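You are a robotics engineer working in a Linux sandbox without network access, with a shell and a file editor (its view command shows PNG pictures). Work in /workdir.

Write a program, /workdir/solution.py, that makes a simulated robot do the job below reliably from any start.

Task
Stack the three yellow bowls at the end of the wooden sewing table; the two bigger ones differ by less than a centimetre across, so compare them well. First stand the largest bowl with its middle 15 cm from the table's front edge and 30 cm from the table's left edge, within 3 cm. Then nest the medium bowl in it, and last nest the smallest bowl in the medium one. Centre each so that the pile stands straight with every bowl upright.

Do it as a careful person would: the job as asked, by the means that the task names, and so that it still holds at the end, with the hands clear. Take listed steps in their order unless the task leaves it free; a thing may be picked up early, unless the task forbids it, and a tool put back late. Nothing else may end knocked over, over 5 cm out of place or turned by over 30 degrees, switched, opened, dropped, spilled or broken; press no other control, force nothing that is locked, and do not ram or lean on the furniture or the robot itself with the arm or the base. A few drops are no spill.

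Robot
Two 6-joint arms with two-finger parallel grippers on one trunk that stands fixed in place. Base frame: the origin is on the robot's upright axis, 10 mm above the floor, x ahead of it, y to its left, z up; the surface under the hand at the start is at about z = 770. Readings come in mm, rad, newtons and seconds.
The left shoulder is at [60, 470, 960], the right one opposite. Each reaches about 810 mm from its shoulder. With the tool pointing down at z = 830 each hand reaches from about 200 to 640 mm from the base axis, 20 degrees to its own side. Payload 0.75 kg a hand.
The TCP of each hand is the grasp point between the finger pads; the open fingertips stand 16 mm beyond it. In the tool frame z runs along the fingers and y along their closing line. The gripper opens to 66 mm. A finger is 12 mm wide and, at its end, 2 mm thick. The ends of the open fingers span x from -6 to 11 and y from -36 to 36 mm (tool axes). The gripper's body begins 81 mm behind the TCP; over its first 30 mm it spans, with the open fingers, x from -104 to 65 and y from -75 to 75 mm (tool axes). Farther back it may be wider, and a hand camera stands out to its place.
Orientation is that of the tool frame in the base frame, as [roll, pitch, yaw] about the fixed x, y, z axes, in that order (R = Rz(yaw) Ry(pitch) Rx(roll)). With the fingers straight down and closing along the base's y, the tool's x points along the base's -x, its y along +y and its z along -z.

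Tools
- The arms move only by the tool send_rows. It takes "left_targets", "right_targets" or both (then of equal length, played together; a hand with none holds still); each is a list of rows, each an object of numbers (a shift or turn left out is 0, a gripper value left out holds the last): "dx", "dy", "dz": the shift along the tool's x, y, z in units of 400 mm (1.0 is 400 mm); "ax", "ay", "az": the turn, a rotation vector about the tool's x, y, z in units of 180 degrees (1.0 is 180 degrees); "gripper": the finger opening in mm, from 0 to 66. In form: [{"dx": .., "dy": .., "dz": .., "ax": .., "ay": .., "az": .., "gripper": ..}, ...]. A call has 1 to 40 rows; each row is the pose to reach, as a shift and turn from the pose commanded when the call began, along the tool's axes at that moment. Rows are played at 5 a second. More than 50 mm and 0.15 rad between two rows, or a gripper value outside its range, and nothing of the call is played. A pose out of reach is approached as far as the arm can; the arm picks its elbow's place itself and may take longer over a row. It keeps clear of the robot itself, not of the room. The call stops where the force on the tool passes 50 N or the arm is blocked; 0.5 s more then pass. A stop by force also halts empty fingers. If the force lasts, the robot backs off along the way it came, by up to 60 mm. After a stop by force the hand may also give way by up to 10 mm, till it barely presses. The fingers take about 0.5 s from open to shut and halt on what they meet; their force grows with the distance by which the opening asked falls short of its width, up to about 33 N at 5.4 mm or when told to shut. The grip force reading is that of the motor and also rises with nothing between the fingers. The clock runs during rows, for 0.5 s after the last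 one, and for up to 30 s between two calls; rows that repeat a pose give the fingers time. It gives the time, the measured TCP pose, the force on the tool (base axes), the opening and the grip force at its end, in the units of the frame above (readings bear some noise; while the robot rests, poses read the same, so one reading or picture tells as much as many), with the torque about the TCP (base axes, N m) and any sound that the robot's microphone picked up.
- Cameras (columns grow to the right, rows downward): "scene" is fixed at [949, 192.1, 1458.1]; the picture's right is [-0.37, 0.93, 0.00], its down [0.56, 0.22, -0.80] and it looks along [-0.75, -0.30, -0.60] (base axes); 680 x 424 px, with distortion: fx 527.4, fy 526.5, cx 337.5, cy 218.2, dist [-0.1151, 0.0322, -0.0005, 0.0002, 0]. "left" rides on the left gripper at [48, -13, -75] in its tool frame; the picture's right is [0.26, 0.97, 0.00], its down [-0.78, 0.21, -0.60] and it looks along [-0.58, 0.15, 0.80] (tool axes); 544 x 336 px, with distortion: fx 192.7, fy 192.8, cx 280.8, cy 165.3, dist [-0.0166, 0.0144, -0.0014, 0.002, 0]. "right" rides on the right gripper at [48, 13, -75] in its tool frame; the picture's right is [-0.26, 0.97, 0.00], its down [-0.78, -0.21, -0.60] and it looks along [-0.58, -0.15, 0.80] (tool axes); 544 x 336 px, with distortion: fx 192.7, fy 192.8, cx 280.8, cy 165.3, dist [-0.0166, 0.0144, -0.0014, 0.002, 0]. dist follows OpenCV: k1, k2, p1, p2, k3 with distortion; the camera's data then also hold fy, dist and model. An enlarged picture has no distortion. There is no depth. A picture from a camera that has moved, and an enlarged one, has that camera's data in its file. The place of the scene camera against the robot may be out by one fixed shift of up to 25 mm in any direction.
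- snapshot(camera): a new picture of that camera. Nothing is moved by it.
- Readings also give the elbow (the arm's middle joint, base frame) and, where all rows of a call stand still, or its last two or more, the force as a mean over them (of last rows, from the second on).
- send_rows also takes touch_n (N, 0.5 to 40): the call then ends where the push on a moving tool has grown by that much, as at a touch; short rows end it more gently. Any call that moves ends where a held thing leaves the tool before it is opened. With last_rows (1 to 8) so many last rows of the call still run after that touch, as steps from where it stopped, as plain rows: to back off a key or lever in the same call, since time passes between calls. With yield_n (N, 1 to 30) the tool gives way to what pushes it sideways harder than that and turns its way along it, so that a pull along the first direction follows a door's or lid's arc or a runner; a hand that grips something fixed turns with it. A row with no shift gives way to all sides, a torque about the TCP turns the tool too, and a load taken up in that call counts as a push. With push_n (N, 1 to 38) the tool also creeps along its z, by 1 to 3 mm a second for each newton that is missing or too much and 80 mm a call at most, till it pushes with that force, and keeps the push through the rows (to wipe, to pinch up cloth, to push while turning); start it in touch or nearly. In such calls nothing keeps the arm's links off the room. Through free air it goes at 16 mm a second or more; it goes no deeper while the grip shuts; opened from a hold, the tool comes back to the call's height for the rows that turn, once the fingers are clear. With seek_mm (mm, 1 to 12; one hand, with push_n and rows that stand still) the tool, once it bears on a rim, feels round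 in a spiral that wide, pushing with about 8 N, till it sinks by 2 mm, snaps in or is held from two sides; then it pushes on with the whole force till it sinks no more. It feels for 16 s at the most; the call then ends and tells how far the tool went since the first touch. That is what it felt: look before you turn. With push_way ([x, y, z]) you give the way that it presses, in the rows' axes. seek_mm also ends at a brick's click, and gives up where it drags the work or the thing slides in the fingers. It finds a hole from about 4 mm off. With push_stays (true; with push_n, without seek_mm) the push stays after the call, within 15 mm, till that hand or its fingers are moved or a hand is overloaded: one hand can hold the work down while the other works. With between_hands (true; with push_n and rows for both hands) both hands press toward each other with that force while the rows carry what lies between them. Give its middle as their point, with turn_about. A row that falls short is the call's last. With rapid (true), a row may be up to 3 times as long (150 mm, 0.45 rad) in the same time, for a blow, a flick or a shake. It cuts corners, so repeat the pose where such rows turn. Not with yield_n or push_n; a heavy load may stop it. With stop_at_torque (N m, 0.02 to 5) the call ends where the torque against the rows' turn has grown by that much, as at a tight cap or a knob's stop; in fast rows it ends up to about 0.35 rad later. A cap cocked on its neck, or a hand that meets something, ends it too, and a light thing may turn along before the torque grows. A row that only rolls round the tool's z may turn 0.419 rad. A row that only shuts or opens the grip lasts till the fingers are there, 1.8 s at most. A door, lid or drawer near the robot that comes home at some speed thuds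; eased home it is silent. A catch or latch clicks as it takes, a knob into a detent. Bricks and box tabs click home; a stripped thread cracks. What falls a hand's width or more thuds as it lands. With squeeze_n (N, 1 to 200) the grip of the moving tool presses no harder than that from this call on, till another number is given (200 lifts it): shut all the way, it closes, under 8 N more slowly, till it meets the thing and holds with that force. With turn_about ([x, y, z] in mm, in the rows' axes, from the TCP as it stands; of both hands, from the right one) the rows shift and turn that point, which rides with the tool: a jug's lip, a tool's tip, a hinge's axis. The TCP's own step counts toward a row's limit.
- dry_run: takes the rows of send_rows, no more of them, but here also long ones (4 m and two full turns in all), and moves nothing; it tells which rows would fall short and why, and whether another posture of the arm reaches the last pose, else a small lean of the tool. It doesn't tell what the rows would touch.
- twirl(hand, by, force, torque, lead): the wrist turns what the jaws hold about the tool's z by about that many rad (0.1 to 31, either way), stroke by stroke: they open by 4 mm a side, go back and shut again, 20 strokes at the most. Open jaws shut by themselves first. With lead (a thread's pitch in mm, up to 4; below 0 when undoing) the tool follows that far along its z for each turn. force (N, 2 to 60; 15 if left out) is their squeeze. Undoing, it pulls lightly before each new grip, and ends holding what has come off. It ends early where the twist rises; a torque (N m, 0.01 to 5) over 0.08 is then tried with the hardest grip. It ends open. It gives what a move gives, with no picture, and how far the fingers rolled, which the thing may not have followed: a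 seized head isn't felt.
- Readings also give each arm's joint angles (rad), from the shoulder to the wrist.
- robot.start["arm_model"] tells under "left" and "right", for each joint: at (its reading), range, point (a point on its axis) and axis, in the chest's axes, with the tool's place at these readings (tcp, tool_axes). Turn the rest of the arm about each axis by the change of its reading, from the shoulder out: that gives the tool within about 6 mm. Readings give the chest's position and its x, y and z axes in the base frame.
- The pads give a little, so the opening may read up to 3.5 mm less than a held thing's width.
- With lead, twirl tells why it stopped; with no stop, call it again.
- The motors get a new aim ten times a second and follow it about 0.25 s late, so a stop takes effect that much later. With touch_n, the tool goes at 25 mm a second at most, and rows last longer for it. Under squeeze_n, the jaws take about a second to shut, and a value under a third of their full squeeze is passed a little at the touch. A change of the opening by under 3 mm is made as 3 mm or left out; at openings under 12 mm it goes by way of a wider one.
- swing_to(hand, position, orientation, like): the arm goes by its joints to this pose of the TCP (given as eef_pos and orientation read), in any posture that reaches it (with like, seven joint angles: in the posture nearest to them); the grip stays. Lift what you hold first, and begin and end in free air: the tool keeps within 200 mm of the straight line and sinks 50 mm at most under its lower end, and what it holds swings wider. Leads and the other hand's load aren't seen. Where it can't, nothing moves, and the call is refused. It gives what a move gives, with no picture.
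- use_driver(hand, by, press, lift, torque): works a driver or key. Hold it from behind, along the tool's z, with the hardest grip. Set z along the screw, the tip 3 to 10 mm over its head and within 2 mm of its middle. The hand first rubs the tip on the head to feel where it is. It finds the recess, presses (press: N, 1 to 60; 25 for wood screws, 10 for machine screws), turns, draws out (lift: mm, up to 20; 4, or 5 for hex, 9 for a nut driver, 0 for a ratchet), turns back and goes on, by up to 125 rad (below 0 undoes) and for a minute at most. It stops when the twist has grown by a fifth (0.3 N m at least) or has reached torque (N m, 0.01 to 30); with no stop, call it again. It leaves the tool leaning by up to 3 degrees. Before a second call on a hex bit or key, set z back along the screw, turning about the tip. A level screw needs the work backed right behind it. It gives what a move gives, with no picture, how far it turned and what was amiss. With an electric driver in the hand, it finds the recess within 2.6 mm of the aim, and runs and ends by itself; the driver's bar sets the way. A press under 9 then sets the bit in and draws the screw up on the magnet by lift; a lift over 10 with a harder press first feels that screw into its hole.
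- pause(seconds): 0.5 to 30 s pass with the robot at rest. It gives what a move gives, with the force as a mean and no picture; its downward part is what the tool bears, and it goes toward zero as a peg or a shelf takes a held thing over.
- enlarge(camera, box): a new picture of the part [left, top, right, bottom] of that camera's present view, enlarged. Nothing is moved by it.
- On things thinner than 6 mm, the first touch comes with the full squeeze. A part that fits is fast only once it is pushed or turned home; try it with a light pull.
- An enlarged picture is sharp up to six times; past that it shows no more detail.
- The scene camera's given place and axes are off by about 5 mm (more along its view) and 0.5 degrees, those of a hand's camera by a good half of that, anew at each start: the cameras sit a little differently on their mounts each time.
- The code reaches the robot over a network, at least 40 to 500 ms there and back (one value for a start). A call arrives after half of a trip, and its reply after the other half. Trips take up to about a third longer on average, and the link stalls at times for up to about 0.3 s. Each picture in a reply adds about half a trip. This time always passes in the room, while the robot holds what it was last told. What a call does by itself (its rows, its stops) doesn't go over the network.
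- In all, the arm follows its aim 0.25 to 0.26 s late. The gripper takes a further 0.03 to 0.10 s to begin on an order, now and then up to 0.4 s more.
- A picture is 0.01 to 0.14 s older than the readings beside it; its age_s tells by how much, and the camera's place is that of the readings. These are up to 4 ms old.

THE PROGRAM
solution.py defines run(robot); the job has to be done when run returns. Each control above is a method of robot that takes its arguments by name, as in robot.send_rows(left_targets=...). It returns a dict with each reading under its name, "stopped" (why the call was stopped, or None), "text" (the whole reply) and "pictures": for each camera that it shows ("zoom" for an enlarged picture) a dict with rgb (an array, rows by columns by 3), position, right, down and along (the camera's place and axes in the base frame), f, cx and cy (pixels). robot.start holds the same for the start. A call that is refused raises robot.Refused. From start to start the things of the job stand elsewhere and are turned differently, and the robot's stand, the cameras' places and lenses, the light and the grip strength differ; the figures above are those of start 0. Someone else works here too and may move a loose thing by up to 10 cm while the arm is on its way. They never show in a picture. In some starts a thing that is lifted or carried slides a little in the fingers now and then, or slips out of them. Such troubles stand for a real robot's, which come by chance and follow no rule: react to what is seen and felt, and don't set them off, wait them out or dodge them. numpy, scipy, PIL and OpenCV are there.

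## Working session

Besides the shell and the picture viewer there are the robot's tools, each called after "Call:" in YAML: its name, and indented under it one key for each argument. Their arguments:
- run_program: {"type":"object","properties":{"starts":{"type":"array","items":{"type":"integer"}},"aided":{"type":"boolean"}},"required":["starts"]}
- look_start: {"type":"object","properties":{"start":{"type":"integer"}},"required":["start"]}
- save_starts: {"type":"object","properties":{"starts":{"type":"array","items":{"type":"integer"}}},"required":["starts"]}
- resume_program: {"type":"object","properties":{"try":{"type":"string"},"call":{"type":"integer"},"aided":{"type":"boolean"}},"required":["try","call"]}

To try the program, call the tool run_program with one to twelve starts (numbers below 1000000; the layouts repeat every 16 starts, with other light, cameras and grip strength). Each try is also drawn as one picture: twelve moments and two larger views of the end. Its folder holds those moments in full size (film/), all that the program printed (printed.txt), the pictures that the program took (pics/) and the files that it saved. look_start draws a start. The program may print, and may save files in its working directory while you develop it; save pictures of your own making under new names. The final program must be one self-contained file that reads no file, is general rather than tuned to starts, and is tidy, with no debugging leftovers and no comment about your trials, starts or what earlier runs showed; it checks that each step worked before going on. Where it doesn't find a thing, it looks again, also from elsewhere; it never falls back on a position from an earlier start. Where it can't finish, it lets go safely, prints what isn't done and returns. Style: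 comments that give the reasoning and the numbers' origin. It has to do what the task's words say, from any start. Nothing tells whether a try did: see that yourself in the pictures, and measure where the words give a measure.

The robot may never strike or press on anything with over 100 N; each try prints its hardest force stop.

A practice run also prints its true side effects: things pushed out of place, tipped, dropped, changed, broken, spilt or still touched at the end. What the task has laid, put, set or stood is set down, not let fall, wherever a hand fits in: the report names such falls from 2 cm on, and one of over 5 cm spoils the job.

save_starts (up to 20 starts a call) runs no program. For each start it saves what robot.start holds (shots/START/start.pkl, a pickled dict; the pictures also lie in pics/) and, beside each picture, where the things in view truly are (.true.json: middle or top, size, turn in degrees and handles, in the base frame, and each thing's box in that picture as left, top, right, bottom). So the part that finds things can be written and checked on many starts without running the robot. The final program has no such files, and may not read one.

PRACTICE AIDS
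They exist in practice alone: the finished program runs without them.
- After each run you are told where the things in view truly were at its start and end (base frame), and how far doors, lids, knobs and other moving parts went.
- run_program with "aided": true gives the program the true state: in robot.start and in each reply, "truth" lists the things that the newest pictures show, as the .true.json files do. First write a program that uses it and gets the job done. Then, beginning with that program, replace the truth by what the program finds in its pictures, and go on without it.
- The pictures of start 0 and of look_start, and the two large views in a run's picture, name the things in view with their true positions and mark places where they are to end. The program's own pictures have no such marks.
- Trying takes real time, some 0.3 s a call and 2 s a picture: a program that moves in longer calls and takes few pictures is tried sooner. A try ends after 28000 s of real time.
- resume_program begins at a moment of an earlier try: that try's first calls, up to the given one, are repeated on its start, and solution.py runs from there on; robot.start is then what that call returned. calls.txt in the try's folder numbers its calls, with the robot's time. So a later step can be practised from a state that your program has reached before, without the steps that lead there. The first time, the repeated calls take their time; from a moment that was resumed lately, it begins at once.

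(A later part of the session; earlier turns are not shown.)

```bash
cd /workdir && ls -la . dev runs && cat dev/vis.py
```

```text
.:
total 36
drwxr-xr-x  7 agent agent 4096 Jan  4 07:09 .
drwxr-xr-x 22 root  root  4096 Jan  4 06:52 ..
drwxr-xr-x  2 agent agent 4096 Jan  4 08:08 dev
drwxr-xr-x  2 agent agent 4096 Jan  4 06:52 pics
drwxr-xr-x  5 agent agent 4096 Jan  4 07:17 runs
drwxr-xr-x 98 agent agent 4096 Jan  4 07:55 shots
-rw-r--r--  1 agent agent 4720 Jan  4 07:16 solution.py
drwxr-xr-x  3 agent agent 4096 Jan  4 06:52 start0

dev:
total 20552
drwxr-xr-x 2 agent agent    4096 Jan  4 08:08 .
drwxr-xr-x 7 agent agent    4096 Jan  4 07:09 ..
-rw-r--r-- 1 agent agent 1152788 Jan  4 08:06 a.png
-rw-r--r-- 1 agent agent     713 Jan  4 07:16 an2.py
-rw-r--r-- 1 agent agent    1591 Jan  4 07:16 an3.py
-rw-r--r-- 1 agent agent 1201352 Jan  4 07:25 b.png
-rw-r--r-- 1 agent agent    2170 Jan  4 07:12 base.py
-rw-r--r-- 1 agent agent     593 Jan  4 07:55 cams.py
-rw-r--r-- 1 agent agent     879 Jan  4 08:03 cams2.py
-rw-r--r-- 1 agent agent     528 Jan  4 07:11 col.py
-rw-r--r-- 1 agent agent    1153 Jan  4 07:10 common.py
-rw-r--r-- 1 agent agent     973 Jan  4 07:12 e2.py
-rw-r--r-- 1 agent agent    2550 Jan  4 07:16 e3.py
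-rw-r--r-- 1 agent agent    1365 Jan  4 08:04 goals.pkl
-rw-r--r-- 1 agent agent    1442 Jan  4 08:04 goals.py
-rw-r--r-- 1 agent agent 1487618 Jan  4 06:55 h0.png
-rw-r--r-- 1 agent agent     969 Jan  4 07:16 kin.py
-rw-r--r-- 1 agent agent     977 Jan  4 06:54 list.py
-rw-r--r-- 1 agent agent     437 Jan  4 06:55 list2.py
-rw-r--r-- 1 agent agent     868 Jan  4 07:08 list3.py
-rw-r--r-- 1 agent agent 1955018 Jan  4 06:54 m0.png
-rw-r--r-- 1 agent agent 1902242 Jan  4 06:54 m1.png
-rw-r--r-- 1 agent agent 1942239 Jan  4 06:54 m2.png
-rw-r--r-- 1 agent agent 1923702 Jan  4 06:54 m3.png
-rw-r--r-- 1 agent agent     709 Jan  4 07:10 mont.py
-rw-r--r-- 1 agent agent 1864155 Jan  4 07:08 n0.png
-rw-r--r-- 1 agent agent 1794238 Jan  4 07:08 n1.png
-rw-r--r-- 1 agent agent 1897662 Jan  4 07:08 n2.png
-rw-r--r-- 1 agent agent 1871257 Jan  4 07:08 n3.png
-rw-r--r-- 1 agent agent 1873781 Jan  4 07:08 n4.png
-rw-r--r-- 1 agent agent     740 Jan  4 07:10 ov.py
-rw-r--r-- 1 agent agent    3031 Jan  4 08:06 shape.py
-rw-r--r-- 1 agent agent    2983 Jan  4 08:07 shape1.py
-rw-r--r-- 1 agent agent    1315 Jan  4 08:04 t1.py
-rw-r--r-- 1 agent agent     579 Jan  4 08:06 t2.py
-rw-r--r-- 1 agent agent    2022 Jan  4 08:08 t3.py
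-rw-r--r-- 1 agent agent   30424 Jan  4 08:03 truth.pkl
-rw-r--r-- 1 agent agent   13550 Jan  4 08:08 vis.py

runs:
total 20
drwxr-xr-x 5 agent agent 4096 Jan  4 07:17 .
drwxr-xr-x 7 agent agent 4096 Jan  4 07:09 ..
drwxr-xr-x 4 agent agent 4096 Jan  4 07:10 003_start0
drwxr-xr-x 4 agent agent 4096 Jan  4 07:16 004_start0
drwxr-xr-x 4 agent agent 4096 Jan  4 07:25 005_start0
import cv2
import numpy as np
from scipy.ndimage import gaussian_filter1d, maximum_filter1d

UP = np.array([0.0, 0.0, 1.0])
PROFILE = np.array([(1.0, 0.0), (0.962, -0.15), (0.925, -0.37), (0.873, -0.60), (0.753, -0.84),
                    (0.553, -1.02), (0.413, -1.10), (0.41, -1.18)])
HEIGHT = -PROFILE[-1, 1]
WALL = 0.045
FINGER = np.array([(7, 0, 16), (7, 2, 16), (-7, 0, 16), (23, 14, -36), (-25, 0, -50), (25, 0, -50)], float)
KNUCKLE = np.array([(27, 0, -38), (27, 36, -38), (35, 0, -52), (35, 36, -52), (-30, 0, -60), (0, 60, -70), (30, 50, -62)], float)


def unit(v):
    v = np.asarray(v, float)
    return v / (np.linalg.norm(v, axis=-1, keepdims=True) + 1e-12)


def rotation(vector):
    return cv2.Rodrigues(np.asarray(vector, float))[0]


def rotation_vector(matrix):
    return cv2.Rodrigues(np.ascontiguousarray(matrix))[0].ravel()


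def square_to(axis):
    a = unit(np.cross(axis, [1, 0, 0] if abs(axis[0]) < 0.8 else [0, 1, 0]))
    return a, np.cross(axis, a)


def angle_between(a, b):
    return np.degrees(np.arccos(np.clip(unit(a) @ unit(b), -1, 1)))


class Bowl:
    def __init__(self, centre, radius, axis=UP):
        self.centre, self.radius, self.axis = np.array(centre, float), float(radius), unit(axis)

    def spokes(self, count):
        a, b = square_to(self.axis)
        angles = np.arange(count)[:, None] * 2 * np.pi / count
        return np.cos(angles) * a + np.sin(angles) * b

    def surface(self, count=48):
        rings = PROFILE[:, 0, None, None] * self.spokes(count) + PROFILE[:, 1, None, None] * self.axis
        return self.centre + self.radius * rings.reshape(-1, 3)

    def changed(self, change):
        return Bowl(self.centre + change[:3], self.radius * (1 + change[6]), rotation(change[3:6]) @ self.axis)


class View:
    def __init__(self, picture):
        self.position = np.array(picture["position"], float)
        self.axes = np.array([picture[k] for k in ("right", "down", "along")], float)
        self.focal = np.array([picture["f"], picture.get("fy", picture["f"])])
        self.middle = np.array([picture["cx"], picture["cy"]])
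        self.distortion = picture.get("dist", np.zeros(5))
        self.rgb = picture["rgb"]
        colour = np.log(cv2.GaussianBlur(np.float32(picture["rgb"]), (0, 0), 0.7) + 12)
        light = 0.25 * colour[..., 0] + 0.75 * colour[..., 1]
        self.maps = np.dstack([light - colour[..., 2], light, np.ones_like(light)])
        self.size = np.array(light.shape[::-1])

    def project(self, points):
        local = (np.asarray(points, float) - self.position) @ self.axes.T
        depth = np.maximum(local[..., 2], 1.0)
        x, y = local[..., 0] / depth, local[..., 1] / depth
        k1, k2, p1, p2, k3 = self.distortion
        r2 = np.minimum(x * x + y * y, 4.0)
        radial = 1 + r2 * (k1 + r2 * (k2 + r2 * k3)) + 2 * np.clip(p1 * y + p2 * x, -0.02, 0.02)
        return np.stack([x * radial + p2 * r2, y * radial + p1 * r2], -1) * self.focal + self.middle

    def sample(self, points):
        pixels = np.float32(np.clip(self.project(points), -1e4, 1e4))
        values = cv2.remap(self.maps, pixels, None, cv2.INTER_LINEAR)
        return values[..., 0], values[..., 1], values[..., 2] > 0.99

    def hide(self, points, margin):
        hull = cv2.convexHull(np.int32(np.clip(self.project(points), -1e4, 1e4)))
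        seen = self.maps[..., 2].copy()
        cv2.fillConvexPoly(seen, hull, 0)
        cv2.polylines(seen, [hull], True, 0, 2 * margin)
        self.maps = np.dstack([self.maps[..., :2], seen])

    def hide_fingers(self, p, R, opening):
        for side in (1, -1):
            for part in (FINGER, KNUCKLE):
                self.hide(p + ((part + [0, opening / 2, 0]) * [1, side, 1]) @ R.T, 7)


def outline(bowl, eye, count=72):
    sight = unit(bowl.centre - eye)
    surface = bowl.surface()
    rays = surface - eye
    flat = rays @ np.transpose(square_to(sight)) / np.maximum(rays @ sight, 1.0)[:, None]
    hull = cv2.convexHull(np.float32(flat), returnPoints=False).ravel()
    loop = surface[np.append(hull, hull[0])]
    run = np.append(0, np.cumsum(np.linalg.norm(np.diff(unit(loop - eye), axis=0), axis=1)))
    marks = (np.arange(count) + 0.5) * run[-1] / count
    side = np.searchsorted(run, marks) - 1
    points = np.stack([np.interp(marks, run, loop[:, k]) for k in range(3)], 1)
    normals = unit(np.cross(loop[side] - eye, loop[side + 1] - eye))
    normals *= np.sign(normals @ (eye - surface.mean(0)))[:, None]
    return points, normals


def near_rim(bowl, eye, count=72):
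    spokes = bowl.spokes(count)
    points = bowl.centre + bowl.radius * (1 - WALL / 2) * spokes
    back = unit(eye - points)
    facing = (back * (spokes - 0.23 * bowl.axis)).sum(1) > 0.1
    keep = facing & (back @ bowl.axis > 0.1)
    normals = unit(np.cross(np.cross(bowl.axis, spokes), back))
    return points[keep], normals[keep], (normals * spokes).sum(1)[keep] * WALL * bowl.radius


def evidence(view, bowl, offsets):
    eye = view.position
    edge, edge_normals = outline(bowl, eye)
    rim, rim_normals, band = near_rim(bowl, eye)

    def across(points, normals, shift):
        return view.sample(points[:, None] + (offsets + shift[:, None])[..., None] * normals[:, None])

    def pixel(points):
        return np.linalg.norm(points - eye, axis=1) / view.focal[0]

    gap = np.maximum(1.5 * pixel(edge), 0.8)
    y_in, l_in, seen_in = across(edge, edge_normals, -gap)
    y_out, l_out, seen_out = across(edge, edge_normals, gap)
    y_deep = across(edge, edge_normals, -gap - 4)[0]
    yellow = np.clip((np.maximum(y_in, y_deep) - view.wood) / 0.15, 0, 1)
    step = np.maximum(y_in - y_out + 0.4 * np.abs(l_in - l_out), 0)
    strength = step / (step + 0.2) * yellow
    seen = seen_in & seen_out
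    if len(rim):
        gap = np.maximum(2.0 * pixel(rim), band)
        (y0, l0, s0), (y1, l1, _), (y2, l2, s2) = (across(rim, rim_normals, k * gap) for k in (-1, 0, 1))
        inner, outer = (l1 - y1) - (l0 - y0), (l1 - y1) - (l2 - y2)
        ridge = np.maximum(np.minimum(0.6 * inner + 0.4 * outer, 3 * np.minimum(inner, outer) + 0.15), 0)
        yellow = np.clip((np.maximum(y0, y2) - view.wood) / 0.15, 0, 1)
        strength = np.vstack([strength, ridge / (ridge + 0.2) * yellow])
        seen = np.vstack([seen, s0 & s2])
    return np.vstack([edge, rim]), np.vstack([edge_normals, rim_normals]), strength * seen, seen


def shifts(*vectors):
    return [np.r_[v, 0, 0, 0, 0] for v in vectors]


def turns(bowl, pivot, degrees, axes=np.eye(3)):
    spins = np.radians(degrees) * np.asarray(axes)
    return [np.r_[np.cross(w, bowl.centre - pivot), w, 0] for w in spins]


def fit_bowl(view, guess, freedoms):
    freedoms = np.transpose(freedoms)
    count = freedoms.shape[1]
    state, spread = np.zeros(count), np.eye(count)
    draws = np.random.default_rng(0).normal(size=(600, count))
    draws[0] = 0
    for blur in (5.0, 3.5, 2.5, 1.8, 1.8):
        bowl = guess.changed(freedoms @ state)
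        offsets = np.arange(-8 * blur, 8 * blur, 0.5)
        points, normals, strength, seen = evidence(view, bowl, offsets)
        arms = points - bowl.centre
        slope = np.c_[normals, np.cross(arms, normals), (arms * normals).sum(1)] @ freedoms
        peaks = strength * (strength == maximum_filter1d(strength, 9, axis=1)) * (strength > 0.15)
        rows = np.arange(len(points))
        step = np.zeros(count)
        if blur > 2:
            merit = gaussian_filter1d(maximum_filter1d(peaks, int(2 * blur) * 2 + 1, axis=1), blur, axis=1)
            trials = draws @ np.linalg.cholesky(spread).T
            columns = np.clip((trials @ slope.T - offsets[0]) * 2, 0, len(offsets) - 1).astype(int)
            score = merit[rows, columns].sum(1) - 0.25 * ((state + trials) ** 2).sum(1)
            step = trials[np.argmax(score)]
        for _ in range(8):
            miss = offsets - (slope @ step)[:, None]
            pull = peaks ** 2 * np.exp(-0.5 * (miss / blur) ** 2)
            total = pull.sum(1) + 1e-9
            weight = total / (total + 0.05) / (2 * blur) ** 2
            normal = slope.T @ (slope * weight[:, None]) + np.eye(count)
            step = step + np.linalg.solve(normal, slope.T @ (weight * (pull * miss).sum(1) / total) - state - step)
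        state = state + step
        spread = np.linalg.inv(slope.T @ slope / len(slope) / (0.7 * blur) ** 2 + np.eye(count))
    bowl = guess.changed(freedoms @ state)
    visible = seen[rows, np.abs(miss).argmin(1)]
    found = (peaks * (np.abs(miss) < 2.8)).max(1) > 0.25
    bowl.seen = visible.mean()
    bowl.match = (found & visible).sum() / max(visible.sum(), 1)
    bowl.debug = points + (slope @ step)[:, None] * normals, found, visible
    bowl.chi = np.linalg.norm(state)
    return bowl


def wood_level(view, table):
    grid = np.stack(np.meshgrid(np.arange(320, 620, 15.0), np.arange(-500, 220, 15.0), [table]), -1)[:, :, 0]
    yellow, light, seen = view.sample(grid)
    bright = seen & (light > np.median(light[seen]) - 0.3)
    return np.percentile(yellow[bright], 40)


def standing(bowl, radius_share):
    return shifts([10, 0, 0], [0, 10, 0]) + [np.r_[0, 0, HEIGHT * bowl.radius, 0, 0, 0, 1] * radius_share]


def round_patches(view, table):
    xs, ys, radii = np.meshgrid(np.arange(200, 700, 10.0), np.arange(-560, 460, 10.0), [54.0, 63.0, 72.0])
    radii = radii.ravel()
    middles = np.c_[xs.ravel(), ys.ravel(), table + (HEIGHT - 0.3) * radii]
    sight = unit(middles - view.position)
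    a = unit(np.cross(sight, view.axes[0]))
    angles = np.arange(20)[:, None] * np.pi / 10
    rings = (np.cos(angles) * a[:, None] + np.sin(angles) * np.cross(sight, a)[:, None]) * radii[:, None, None]
    def level(share):
        yellow, _, seen = view.sample(middles[:, None] + share * rings)
        return np.clip((yellow - view.wood - 0.05) / 0.2, 0, 1) * seen
    score = (0.7 * level(0.8) + 0.3 * level(0.6) - 0.7 * level(1.15)).mean(1)
    found = []
    while score.max() > 0.35 and len(found) < 6:
        best = np.argmax(score)
        found.append(Bowl(middles[best] + 0.3 * radii[best] * UP, radii[best]))
        found[-1].score = score[best]
        score[np.linalg.norm((middles - middles[best])[:, :2], axis=1) < radii[best] + 25] = 0
    return found


def roughness(view, bowl):
    spokes = bowl.spokes(90)
    rings = bowl.centre + bowl.radius * np.array([0.5, 0.65, 0.8])[:, None, None] * spokes
    yellow, _, seen = view.sample(rings)
    bends = np.abs(yellow - (np.roll(yellow, 2, 1) + np.roll(yellow, -2, 1)) / 2)
    return np.median(bends[seen]) / max(np.median(yellow[seen]) - view.wood, 0.01) if seen.any() else 1.0


def find_bowls(view, table):
    fits = [fit_bowl(view, patch, standing(patch, 0.08)) for patch in round_patches(view, table)]
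    return [b for b in fits if b.match > 0.55 and roughness(view, b) < 0.12]


def hand_freedoms(view, bowl):
    return shifts(*7 * np.eye(3)) + turns(bowl, view.position, 3)


def register(view, bowls):
    """Moves the view's camera so that the bowls in its picture fall on the given ones."""
    pairs = []
    for bowl in bowls:
        if unit(bowl.centre - view.position) @ view.axes[2] > 0.45:
            fit = fit_bowl(view, bowl, shifts(*12 * np.eye(3)) + turns(bowl, view.position, 3))
            if fit.match > 0.6 and fit.seen > 0.55:
                pairs.append((fit, bowl))
    if not pairs:
        return 0
    seen, known = (np.array([pair[k].centre for pair in pairs]) for k in (0, 1))
    tie = (known - known.mean(0)).T @ (seen - seen.mean(0)) + 25 ** 2 * np.eye(3)
    tie += sum(70 ** 2 * np.outer(bowl.axis, fit.axis) for fit, bowl in pairs)
    u, _, vt = np.linalg.svd(tie)
    turn = u @ vt
    view.position = known.mean(0) + turn @ (view.position - seen.mean(0))
    view.axes = view.axes @ turn.T
    view.pairs = pairs
    return len(pairs)


THICK = 0


def find_corner(view, table, bowls):
    for bowl in bowls:
        if unit(bowl.centre - view.position) @ view.axes[2] > 0.3:
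            view.hide(bowl.surface(), 3)
    nearest, leftmost = min(b.centre[0] for b in bowls), max(b.centre[1] for b in bowls)
    grid = np.stack(np.meshgrid(np.arange(150, 720, 2.0), np.arange(-300, 560, 2.0), [table], indexing="ij"), -1)[:, :, 0]
    borders = []
    for outward, beyond in (([-4, 0, 0], grid[..., 0] < nearest), ([0, 4, 0], grid[..., 1] > leftmost)):
        (inside, _, seen_in), (outside, _, seen_out) = view.sample(grid - outward), view.sample(grid + outward)
        step = inside - outside
        axis = int(outward[0] == 0)
        border = beyond & seen_in & seen_out & (step > 0.12) & (step == maximum_filter1d(step, 7, axis=axis))
        border &= view.sample(grid - 3 * np.array(outward))[0] > view.wood - 0.15
        borders.append(grid[border])
    best = None
    for yaw in np.radians(np.arange(-20, 20, 0.25)):
        axes = rotation(yaw * UP).T[:2]
        lines = []
        for points, axis in zip(borders, axes):
            votes = gaussian_filter1d(np.bincount(np.int32(np.round(points @ axis) + 500), minlength=2).astype(float), 2)
            lines.append((np.argmax(votes) - 500, votes.max() * 10))
        if best is None or sum(l[1] for l in lines) > best[0]:
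            best = sum(l[1] for l in lines), axes, lines
    _, axes, lines = best
    corner = table * UP
    for axis, (offset, _), sign in zip(axes, lines, (-1, 1)):
        overhang = max(sign * (view.position @ axis - offset), 0)
        corner = corner + axis * (offset - sign * overhang * THICK / (view.position[2] - table))
    return corner, axes, [l[1] for l in lines]
```

```bash
cd /workdir && cat dev/base.py dev/kin.py dev/common.py dev/mont.py dev/e3.py dev/t1.py dev/t3.py
```

```text
import numpy as np, pickle, time, cv2
from scipy.spatial.transform import Rotation as Rot
LOG=[]
def rec(tag,r):
    LOG.append((tag,dict(r))); return r
def pose(r,h):
    return np.array(r[h+'_eef_pos'],float), Rot.from_euler('xyz',r[h+'_orientation']).as_matrix()
DOWN=np.diag([-1.,1,-1]); UP=np.array([0,0,1.])
def Rz(a): return Rot.from_euler('z',a).as_matrix()
def rv(v): return Rot.from_rotvec(v).as_matrix()
class Bot:
    def __init__(s,robot):
        s.robot=robot; s.r=rec('start',robot.start)
        s.cmd={h:pose(s.r,h) for h in ('left','right')}
    def move(s,h,p,R=None,g=None,step=30,hold=1,tag='',**kw):
        p0,R0=s.cmd[h]; p=np.array(p,float)
        if R is None: R=R0
        d=R0.T@(p-p0); a=Rot.from_matrix(R0.T@R).as_rotvec()
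        n=int(max(np.linalg.norm(d)/step,np.linalg.norm(a)/(0.004*step)))+1
        n=min(n,38)
        rows=[]
        for i in list(range(1,n+1))+[n]*hold:
            row=dict(zip(['dx','dy','dz','ax','ay','az'],[float(x) for x in list(d*i/n/400)+list(a*i/n/np.pi)]))
            if g is not None: row['gripper']=g
            rows.append(row)
        r=s.r=s.robot.send_rows(**{h+'_targets':rows},**kw)
        rec(('move',h,p,R),r)
        s.cmd[h]=(p,R)
        pm,Rm=pose(r,h)
        print(tag,h,'t',r['t'],'cmd',np.round(p),'err',np.round(pm-p,1),np.round(np.degrees(Rot.from_matrix(Rm@R.T).as_rotvec()),1),r['stopped'],r[h+'_contact_force'],r[h+'_grip_width'],r[h+'_grasp_force'])
        return r
    def snap(s,c): return rec('snap',s.robot.snapshot(camera=c))
    def zoom(s,c,b): return rec('zoom',s.robot.enlarge(camera=c,box=b))
    def settle(s,h,p,R,n=4,tol=2,**kw):
        for i in range(n):
            pm,Rm=pose(s.r,h)
            if np.linalg.norm(pm-p)<tol: break
            s.move(h,s.cmd[h][0]+p-pm,R@Rm.T@s.cmd[h][1],tag='  fix',step=8,**kw)
    def truth(s,c='scene',names=('large','medium','small')):
        r=s.snap(c)
        T={t['name']:t for t in r['truth']}
        for n in names:
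            t=T.get(n+' bowl')
            if t: print('   TRUE',n,t['centre'],'tilt',t['tilt'],'yaw',t['yaw'],t['foot_top_z'])
        return T
def save(): pickle.dump(LOG,open('log.pkl','wb'))
import numpy as np
from scipy.spatial.transform import Rotation as Rot
class Kin:
    def __init__(s,start,h):
        m=start['arm_model'][h]; k=[0,1,3,4,5,6]
        s.at=np.array(m['at'])[k]; s.pt=np.array(m['point'])[k]+start['chest position']; s.ax=np.array(m['axis'])[k]
        s.tcp=np.array(m['tcp'])+start['chest position']; s.R=np.array(m['tool_axes']).T; s.rng=np.array(m['range'])[k]
    def fk(s,q):
        R=np.eye(3); t=np.zeros(3); A=[];P=[]
        for a,p,d in zip(s.ax,s.pt,q-s.at):
            A.append(R@a); P.append(R@p+t)
            Q=Rot.from_rotvec(a*d).as_matrix()
            t=t+R@(p-Q@p); R=R@Q
        p=R@s.tcp+t; A=np.array(A);P=np.array(P)
        return p,R@s.R,np.vstack([np.cross(A,p-P).T,A.T])
    def ik(s,p,R,q):
        q=np.array(q,float)
        for i in range(30):
            pp,RR,J=s.fk(q)
            e=np.r_[p-pp,Rot.from_matrix(R@RR.T).as_rotvec()]
            q=q+np.linalg.lstsq(J,e,rcond=None)[0]
        return q
import numpy as np, cv2, pickle, json
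from mont import mont
def proj(p,X):
    X=np.asarray(X,float)-p['position']
    z=X@p['along']; x=X@p['right']/z; y=X@p['down']/z
    if p.get('dist') is not None:
        k1,k2,p1,p2,k3=p['dist']; r2=x*x+y*y; s=1+k1*r2+k2*r2**2+k3*r2**3
        x,y=x*s+2*p1*x*y+p2*(r2+2*x*x), y*s+p1*(r2+2*y*y)+2*p2*x*y
    uv=np.stack([p['f']*x+p['cx'],p.get('fy',p['f'])*y+p['cy']],-1)
    uv[z<1]=-1e4
    return uv
def circ(c,r,n=90):
    a=np.linspace(0,2*np.pi,n,endpoint=False)
    return np.array(c)+r*np.stack([np.cos(a),np.sin(a),0*a],1)
def dots(im,uv,col,r=0):
    for u,v in uv:
        if abs(u)<5000 and abs(v)<5000: cv2.circle(im,(int(round(u)),int(round(v))),r,col,-1)
def truth(s):
    T={}
    for c in ['scene','left','right']:
        for t in json.load(open(f'/workdir/shots/{s}/pics/000_{c}.true.json'))['things']: T[t['name']]=t
    return T
def rim(t):
    return np.array([*t['centre'][:2],t['foot_top_z'][1]-1.5]), (t['size'][0]+t['size'][1])/4
def table(t):
    a=np.radians(t['yaw']+90); ex=np.array([np.cos(a),np.sin(a),0]); ey=np.array([-np.sin(a),np.cos(a),0])
    return np.array(t['top']),ex,ey
import sys,cv2,numpy as np
def mont(ims,cols,out,labels=None,scale=1.0):
    h=max(i.shape[0] for i in ims); w=max(i.shape[1] for i in ims)
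    rows=(len(ims)+cols-1)//cols
    M=np.zeros((rows*h,cols*w,3),np.uint8)
    for k,i in enumerate(ims):
        if i.ndim==2: i=cv2.cvtColor(i,cv2.COLOR_GRAY2BGR)
        y,x=k//cols*h,k%cols*w
        M[y:y+i.shape[0],x:x+i.shape[1]]=i
        if labels: cv2.putText(M,str(labels[k]),(x+5,y+20),0,0.6,(0,0,255),2)
    if scale!=1: M=cv2.resize(M,None,fx=scale,fy=scale,interpolation=cv2.INTER_AREA)
    cv2.imwrite(out,M)
if __name__=='__main__':
    fs=sys.argv[3:]
    mont([cv2.imread(f) for f in fs],int(sys.argv[2]),sys.argv[1],[f.split('/')[-1] for f in fs])
def gframe(h,u,th):
    z=-(np.cos(th)*UP+np.sin(th)*u); y=(np.cos(th)*u-np.sin(th)*UP)*(1 if h=='right' else -1)
    return np.stack([np.cross(y,z),y,z],1)
SH={'left':np.array([60,470,0.]),'right':np.array([60,-470,0.])}
def unit(v): return v/np.linalg.norm(v)
def sproj(p,X):
    X=X-p['position']; z=X@p['along']; x,y=X@p['right']/z,X@p['down']/z; s=1+p['dist'][0]*(x*x+y*y)
    return np.array([p['f']*x*s+p['cx'],p['f']*y*s+p['cy']]),p['f']/z
def run(robot):
    b=Bot(robot)
    sc=robot.start['pictures']['scene']
    def zs(X):
        uv,k=sproj(sc,np.array(X,float)); w=130*k
        b.zoom('scene',[int(max(0,uv[0]-w)),int(max(0,uv[1]-w)),int(min(680,uv[0]+w)),int(min(424,uv[1]+w))])
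    park={'left':np.array([300,400,1050.]),'right':np.array([300,-400,1050.])}
    for h in park: b.move(h,park[h],gframe(h,np.array([-1.,0,0]),0))
    T=b.truth(); goal=np.array([400,-34,770.])
    for n,h in (('large','right'),('medium','left'),('small','right')):
        T=b.truth(); t=T[n+' bowl']; R=(t['size'][0]+t['size'][1])/4; H=t['size'][2]
        c=np.array([*t['centre'][:2],t['foot_top_z'][1]-1.5])
        if n!='large':
            L=T['large bowl']; goal=np.array([*L['centre'][:2],770.])
        u=unit((SH[h]-c)*[1,1,0]); G=gframe(h,u,np.radians(14))
        tcp=c+(R-2)*u+(22-16)*G[:,2]
        b.move(h,c+[0,0,130]+20*u,G,g=50); b.snap(h)
        b.move(h,tcp-45*G[:,2],G); b.settle(h,tcp-45*G[:,2],G); b.snap(h)
        b.move(h,b.cmd[h][0]+45*G[:,2],step=10); b.settle(h,tcp,G); b.snap(h); zs(c)
        b.move(h,b.cmd[h][0],g=0,hold=5,tag='close'); b.truth(h,[n]); zs(c)
        up=40 if n=='large' else 130
        b.move(h,b.cmd[h][0]+[0,0,up],step=15,tag='lift'); b.truth(h,[n]); zs(c+[0,0,up])
        u2=unit((SH[h]-goal)*[1,1,0]); G2=gframe(h,u2,np.radians(14))
        p2=goal+[0,0,H-1.5]+(R-2)*u2+6*G2[:,2]
        b.move(h,p2+[0,0,up],G2,step=20,tag='carry'); b.settle(h,p2+[0,0,up],G2)
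        for foot in ([790,775,770] if n=='large' else [870,830,800,790,780] if n=='medium' else [880,830,800,790]):
            t=b.truth(h,[n])[n+' bowl']
            d=np.r_[goal[:2]-t['centre'][:2],foot+H/2-t['centre'][2]]
            b.move(h,b.cmd[h][0]+d,step=8,tag='down')
        b.truth(h); zs(goal+[0,0,90])
        b.move(h,b.cmd[h][0],g=14,hold=5,tag='open'); b.truth(h); zs(goal+[0,0,90])
        b.move(h,b.cmd[h][0]-70*G2[:,2],step=10,tag='out'); b.truth(h)
        b.move(h,goal+[0,0,220]+40*u2,G2,g=66); b.snap(h)
        b.move(h,park[h],gframe(h,np.array([-1.,0,0]),0)); zs(goal+[0,0,50])
    b.truth()
    save()
from common import *
from vis import *
import sys,time
TT=pickle.load(open('truth.pkl','rb'))
def draw(im,v,b,k=1):
    P,f,s=b.debug
    for uv,ff,ss in zip(v.project(P),f,s):
        dots(im,[(uv+0.5)*k-0.5],(0,160,0) if ff and ss else (0,0,255) if ss else (255,0,0),1)
if __name__=='__main__':
    ims=[];rat=[];oth=[]
    for s in range(96):
        d=pickle.load(open(f'../shots/{s}/start.pkl','rb')); t0=time.time()
        v=View(d['pictures']['scene']); v.wood=wood_level(v,780)
        C=round_patches(v,780); B=[fit_bowl(v,c,standing(c,0.08)) for c in C]
        T=TT[s%16]; o=[]; used=[]
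        for n in ('large','medium','small'):
            c,r=rim(T[n+' bowl']); k=int(np.argmin([np.linalg.norm((b.centre-c)[:2]) for b in B])); used.append(k)
            o.append((B[k].radius/r,B[k].match,C[k].score))
        o=np.array(o); rat.append(o)
        oth+=[(round(B[k].match,2),round(C[k].score,2),s) for k in range(len(B)) if k not in used]
        if o[:,1].min()<0.7 or abs(o[0,0]/o[1,0]-1)>0.02: print(s,o.round(3).tolist())
    rat=np.array(rat); print(time.time()-t0)
    print('scale',rat[:,:,0].mean(0),rat[:,:,0].std(0),'L/M',np.std(rat[:,0,0]/rat[:,1,0]),'match',rat[:,:,1].mean(0),rat[:,:,1].min(0),'score',rat[:,:,2].min(0))
    print([tuple(map(float,x)) for x in sorted(oth)[::-1][:10]])
from t1 import *
from scipy.spatial.transform import Rotation as Rot
np.set_printoptions(precision=2,suppress=True,linewidth=180)
G=pickle.load(open('goals.pkl','rb'))
ro=[];rn=[];E={'scene':[],'left':[]};CP={'left':[],'right':[]}
for s in range(96):
    d=pickle.load(open(f'../shots/{s}/start.pkl','rb')); T=TT[s%16]
    v=View(d['pictures']['scene']); v.wood=wood_level(v,780)
    tc=np.array([rim(T[n+' bowl'])[0] for n in ('large','medium','small')])
    for p in round_patches(v,780):
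        b=fit_bowl(v,p,standing(p,0.08))
        if b.match>0.5: (ro if np.linalg.norm((tc-b.centre)[:,:2],axis=1).min()<45 else rn).append(roughness(v,b))
    B=sorted(find_bowls(v,780),key=lambda b:-b.radius)
    if len(B)!=3: print(s,'n',len(B)); continue
    sc=np.array([b.centre for b in B]); k=np.linalg.norm(tc-tc.mean(0))/np.linalg.norm(sc-sc.mean(0))
    W=lambda X: tc.mean(0)+k*(X-sc.mean(0))
    for cam in ('scene','left','right'):
        h=v;n=3
        if cam!='scene':
            h=View(d['pictures'][cam]); h.hide_fingers(np.array(d[cam+'_eef_pos']),Rot.from_euler('xyz',d[cam+'_orientation']).as_matrix(),66); h.wood=wood_level(h,780)
            p0=h.position; n=register(h,B); CP[cam].append(np.r_[W(h.position)-p0,n])
        if cam=='right': continue
        C,ax,ln=find_corner(h,780,B)
        g=W(C)+150*ax[0]-300*ax[1]
        E[cam].append(np.r_[(g-G[s%16][0])[:2],np.degrees(np.arctan2(ax[0,1],ax[0,0])-G[s%16][1]),ln,n,s,(C-h.position)[:2]/(h.position[2]-780)])
print('rough bowls',np.percentile(ro,[50,95,100]),'others',np.sort(rn)[:8])
for cam in E:
    e=np.array(E[cam]); ok=(e[:,4]>40); print(cam,ok.sum(),'mean',e[ok,:6].mean(0),'sd',e[ok,:3].std(0)); print(e[ok&(np.hypot(e[:,0],e[:,1])>12)][:12])
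    print('thick x',np.polyfit(np.maximum(e[:,7],0),e[:,0],1),'y',np.polyfit(np.maximum(-e[ok,8],-0.001*e[ok,6]/100),e[ok,1],1))
for c in CP:
    e=np.array(CP[c])
    for n in (0,1,2,3):
        if (e[:,3]==n).any(): print(c,n,(e[:,3]==n).sum(),e[e[:,3]==n,:3].mean(0),e[e[:,3]==n,:3].std(0))
```

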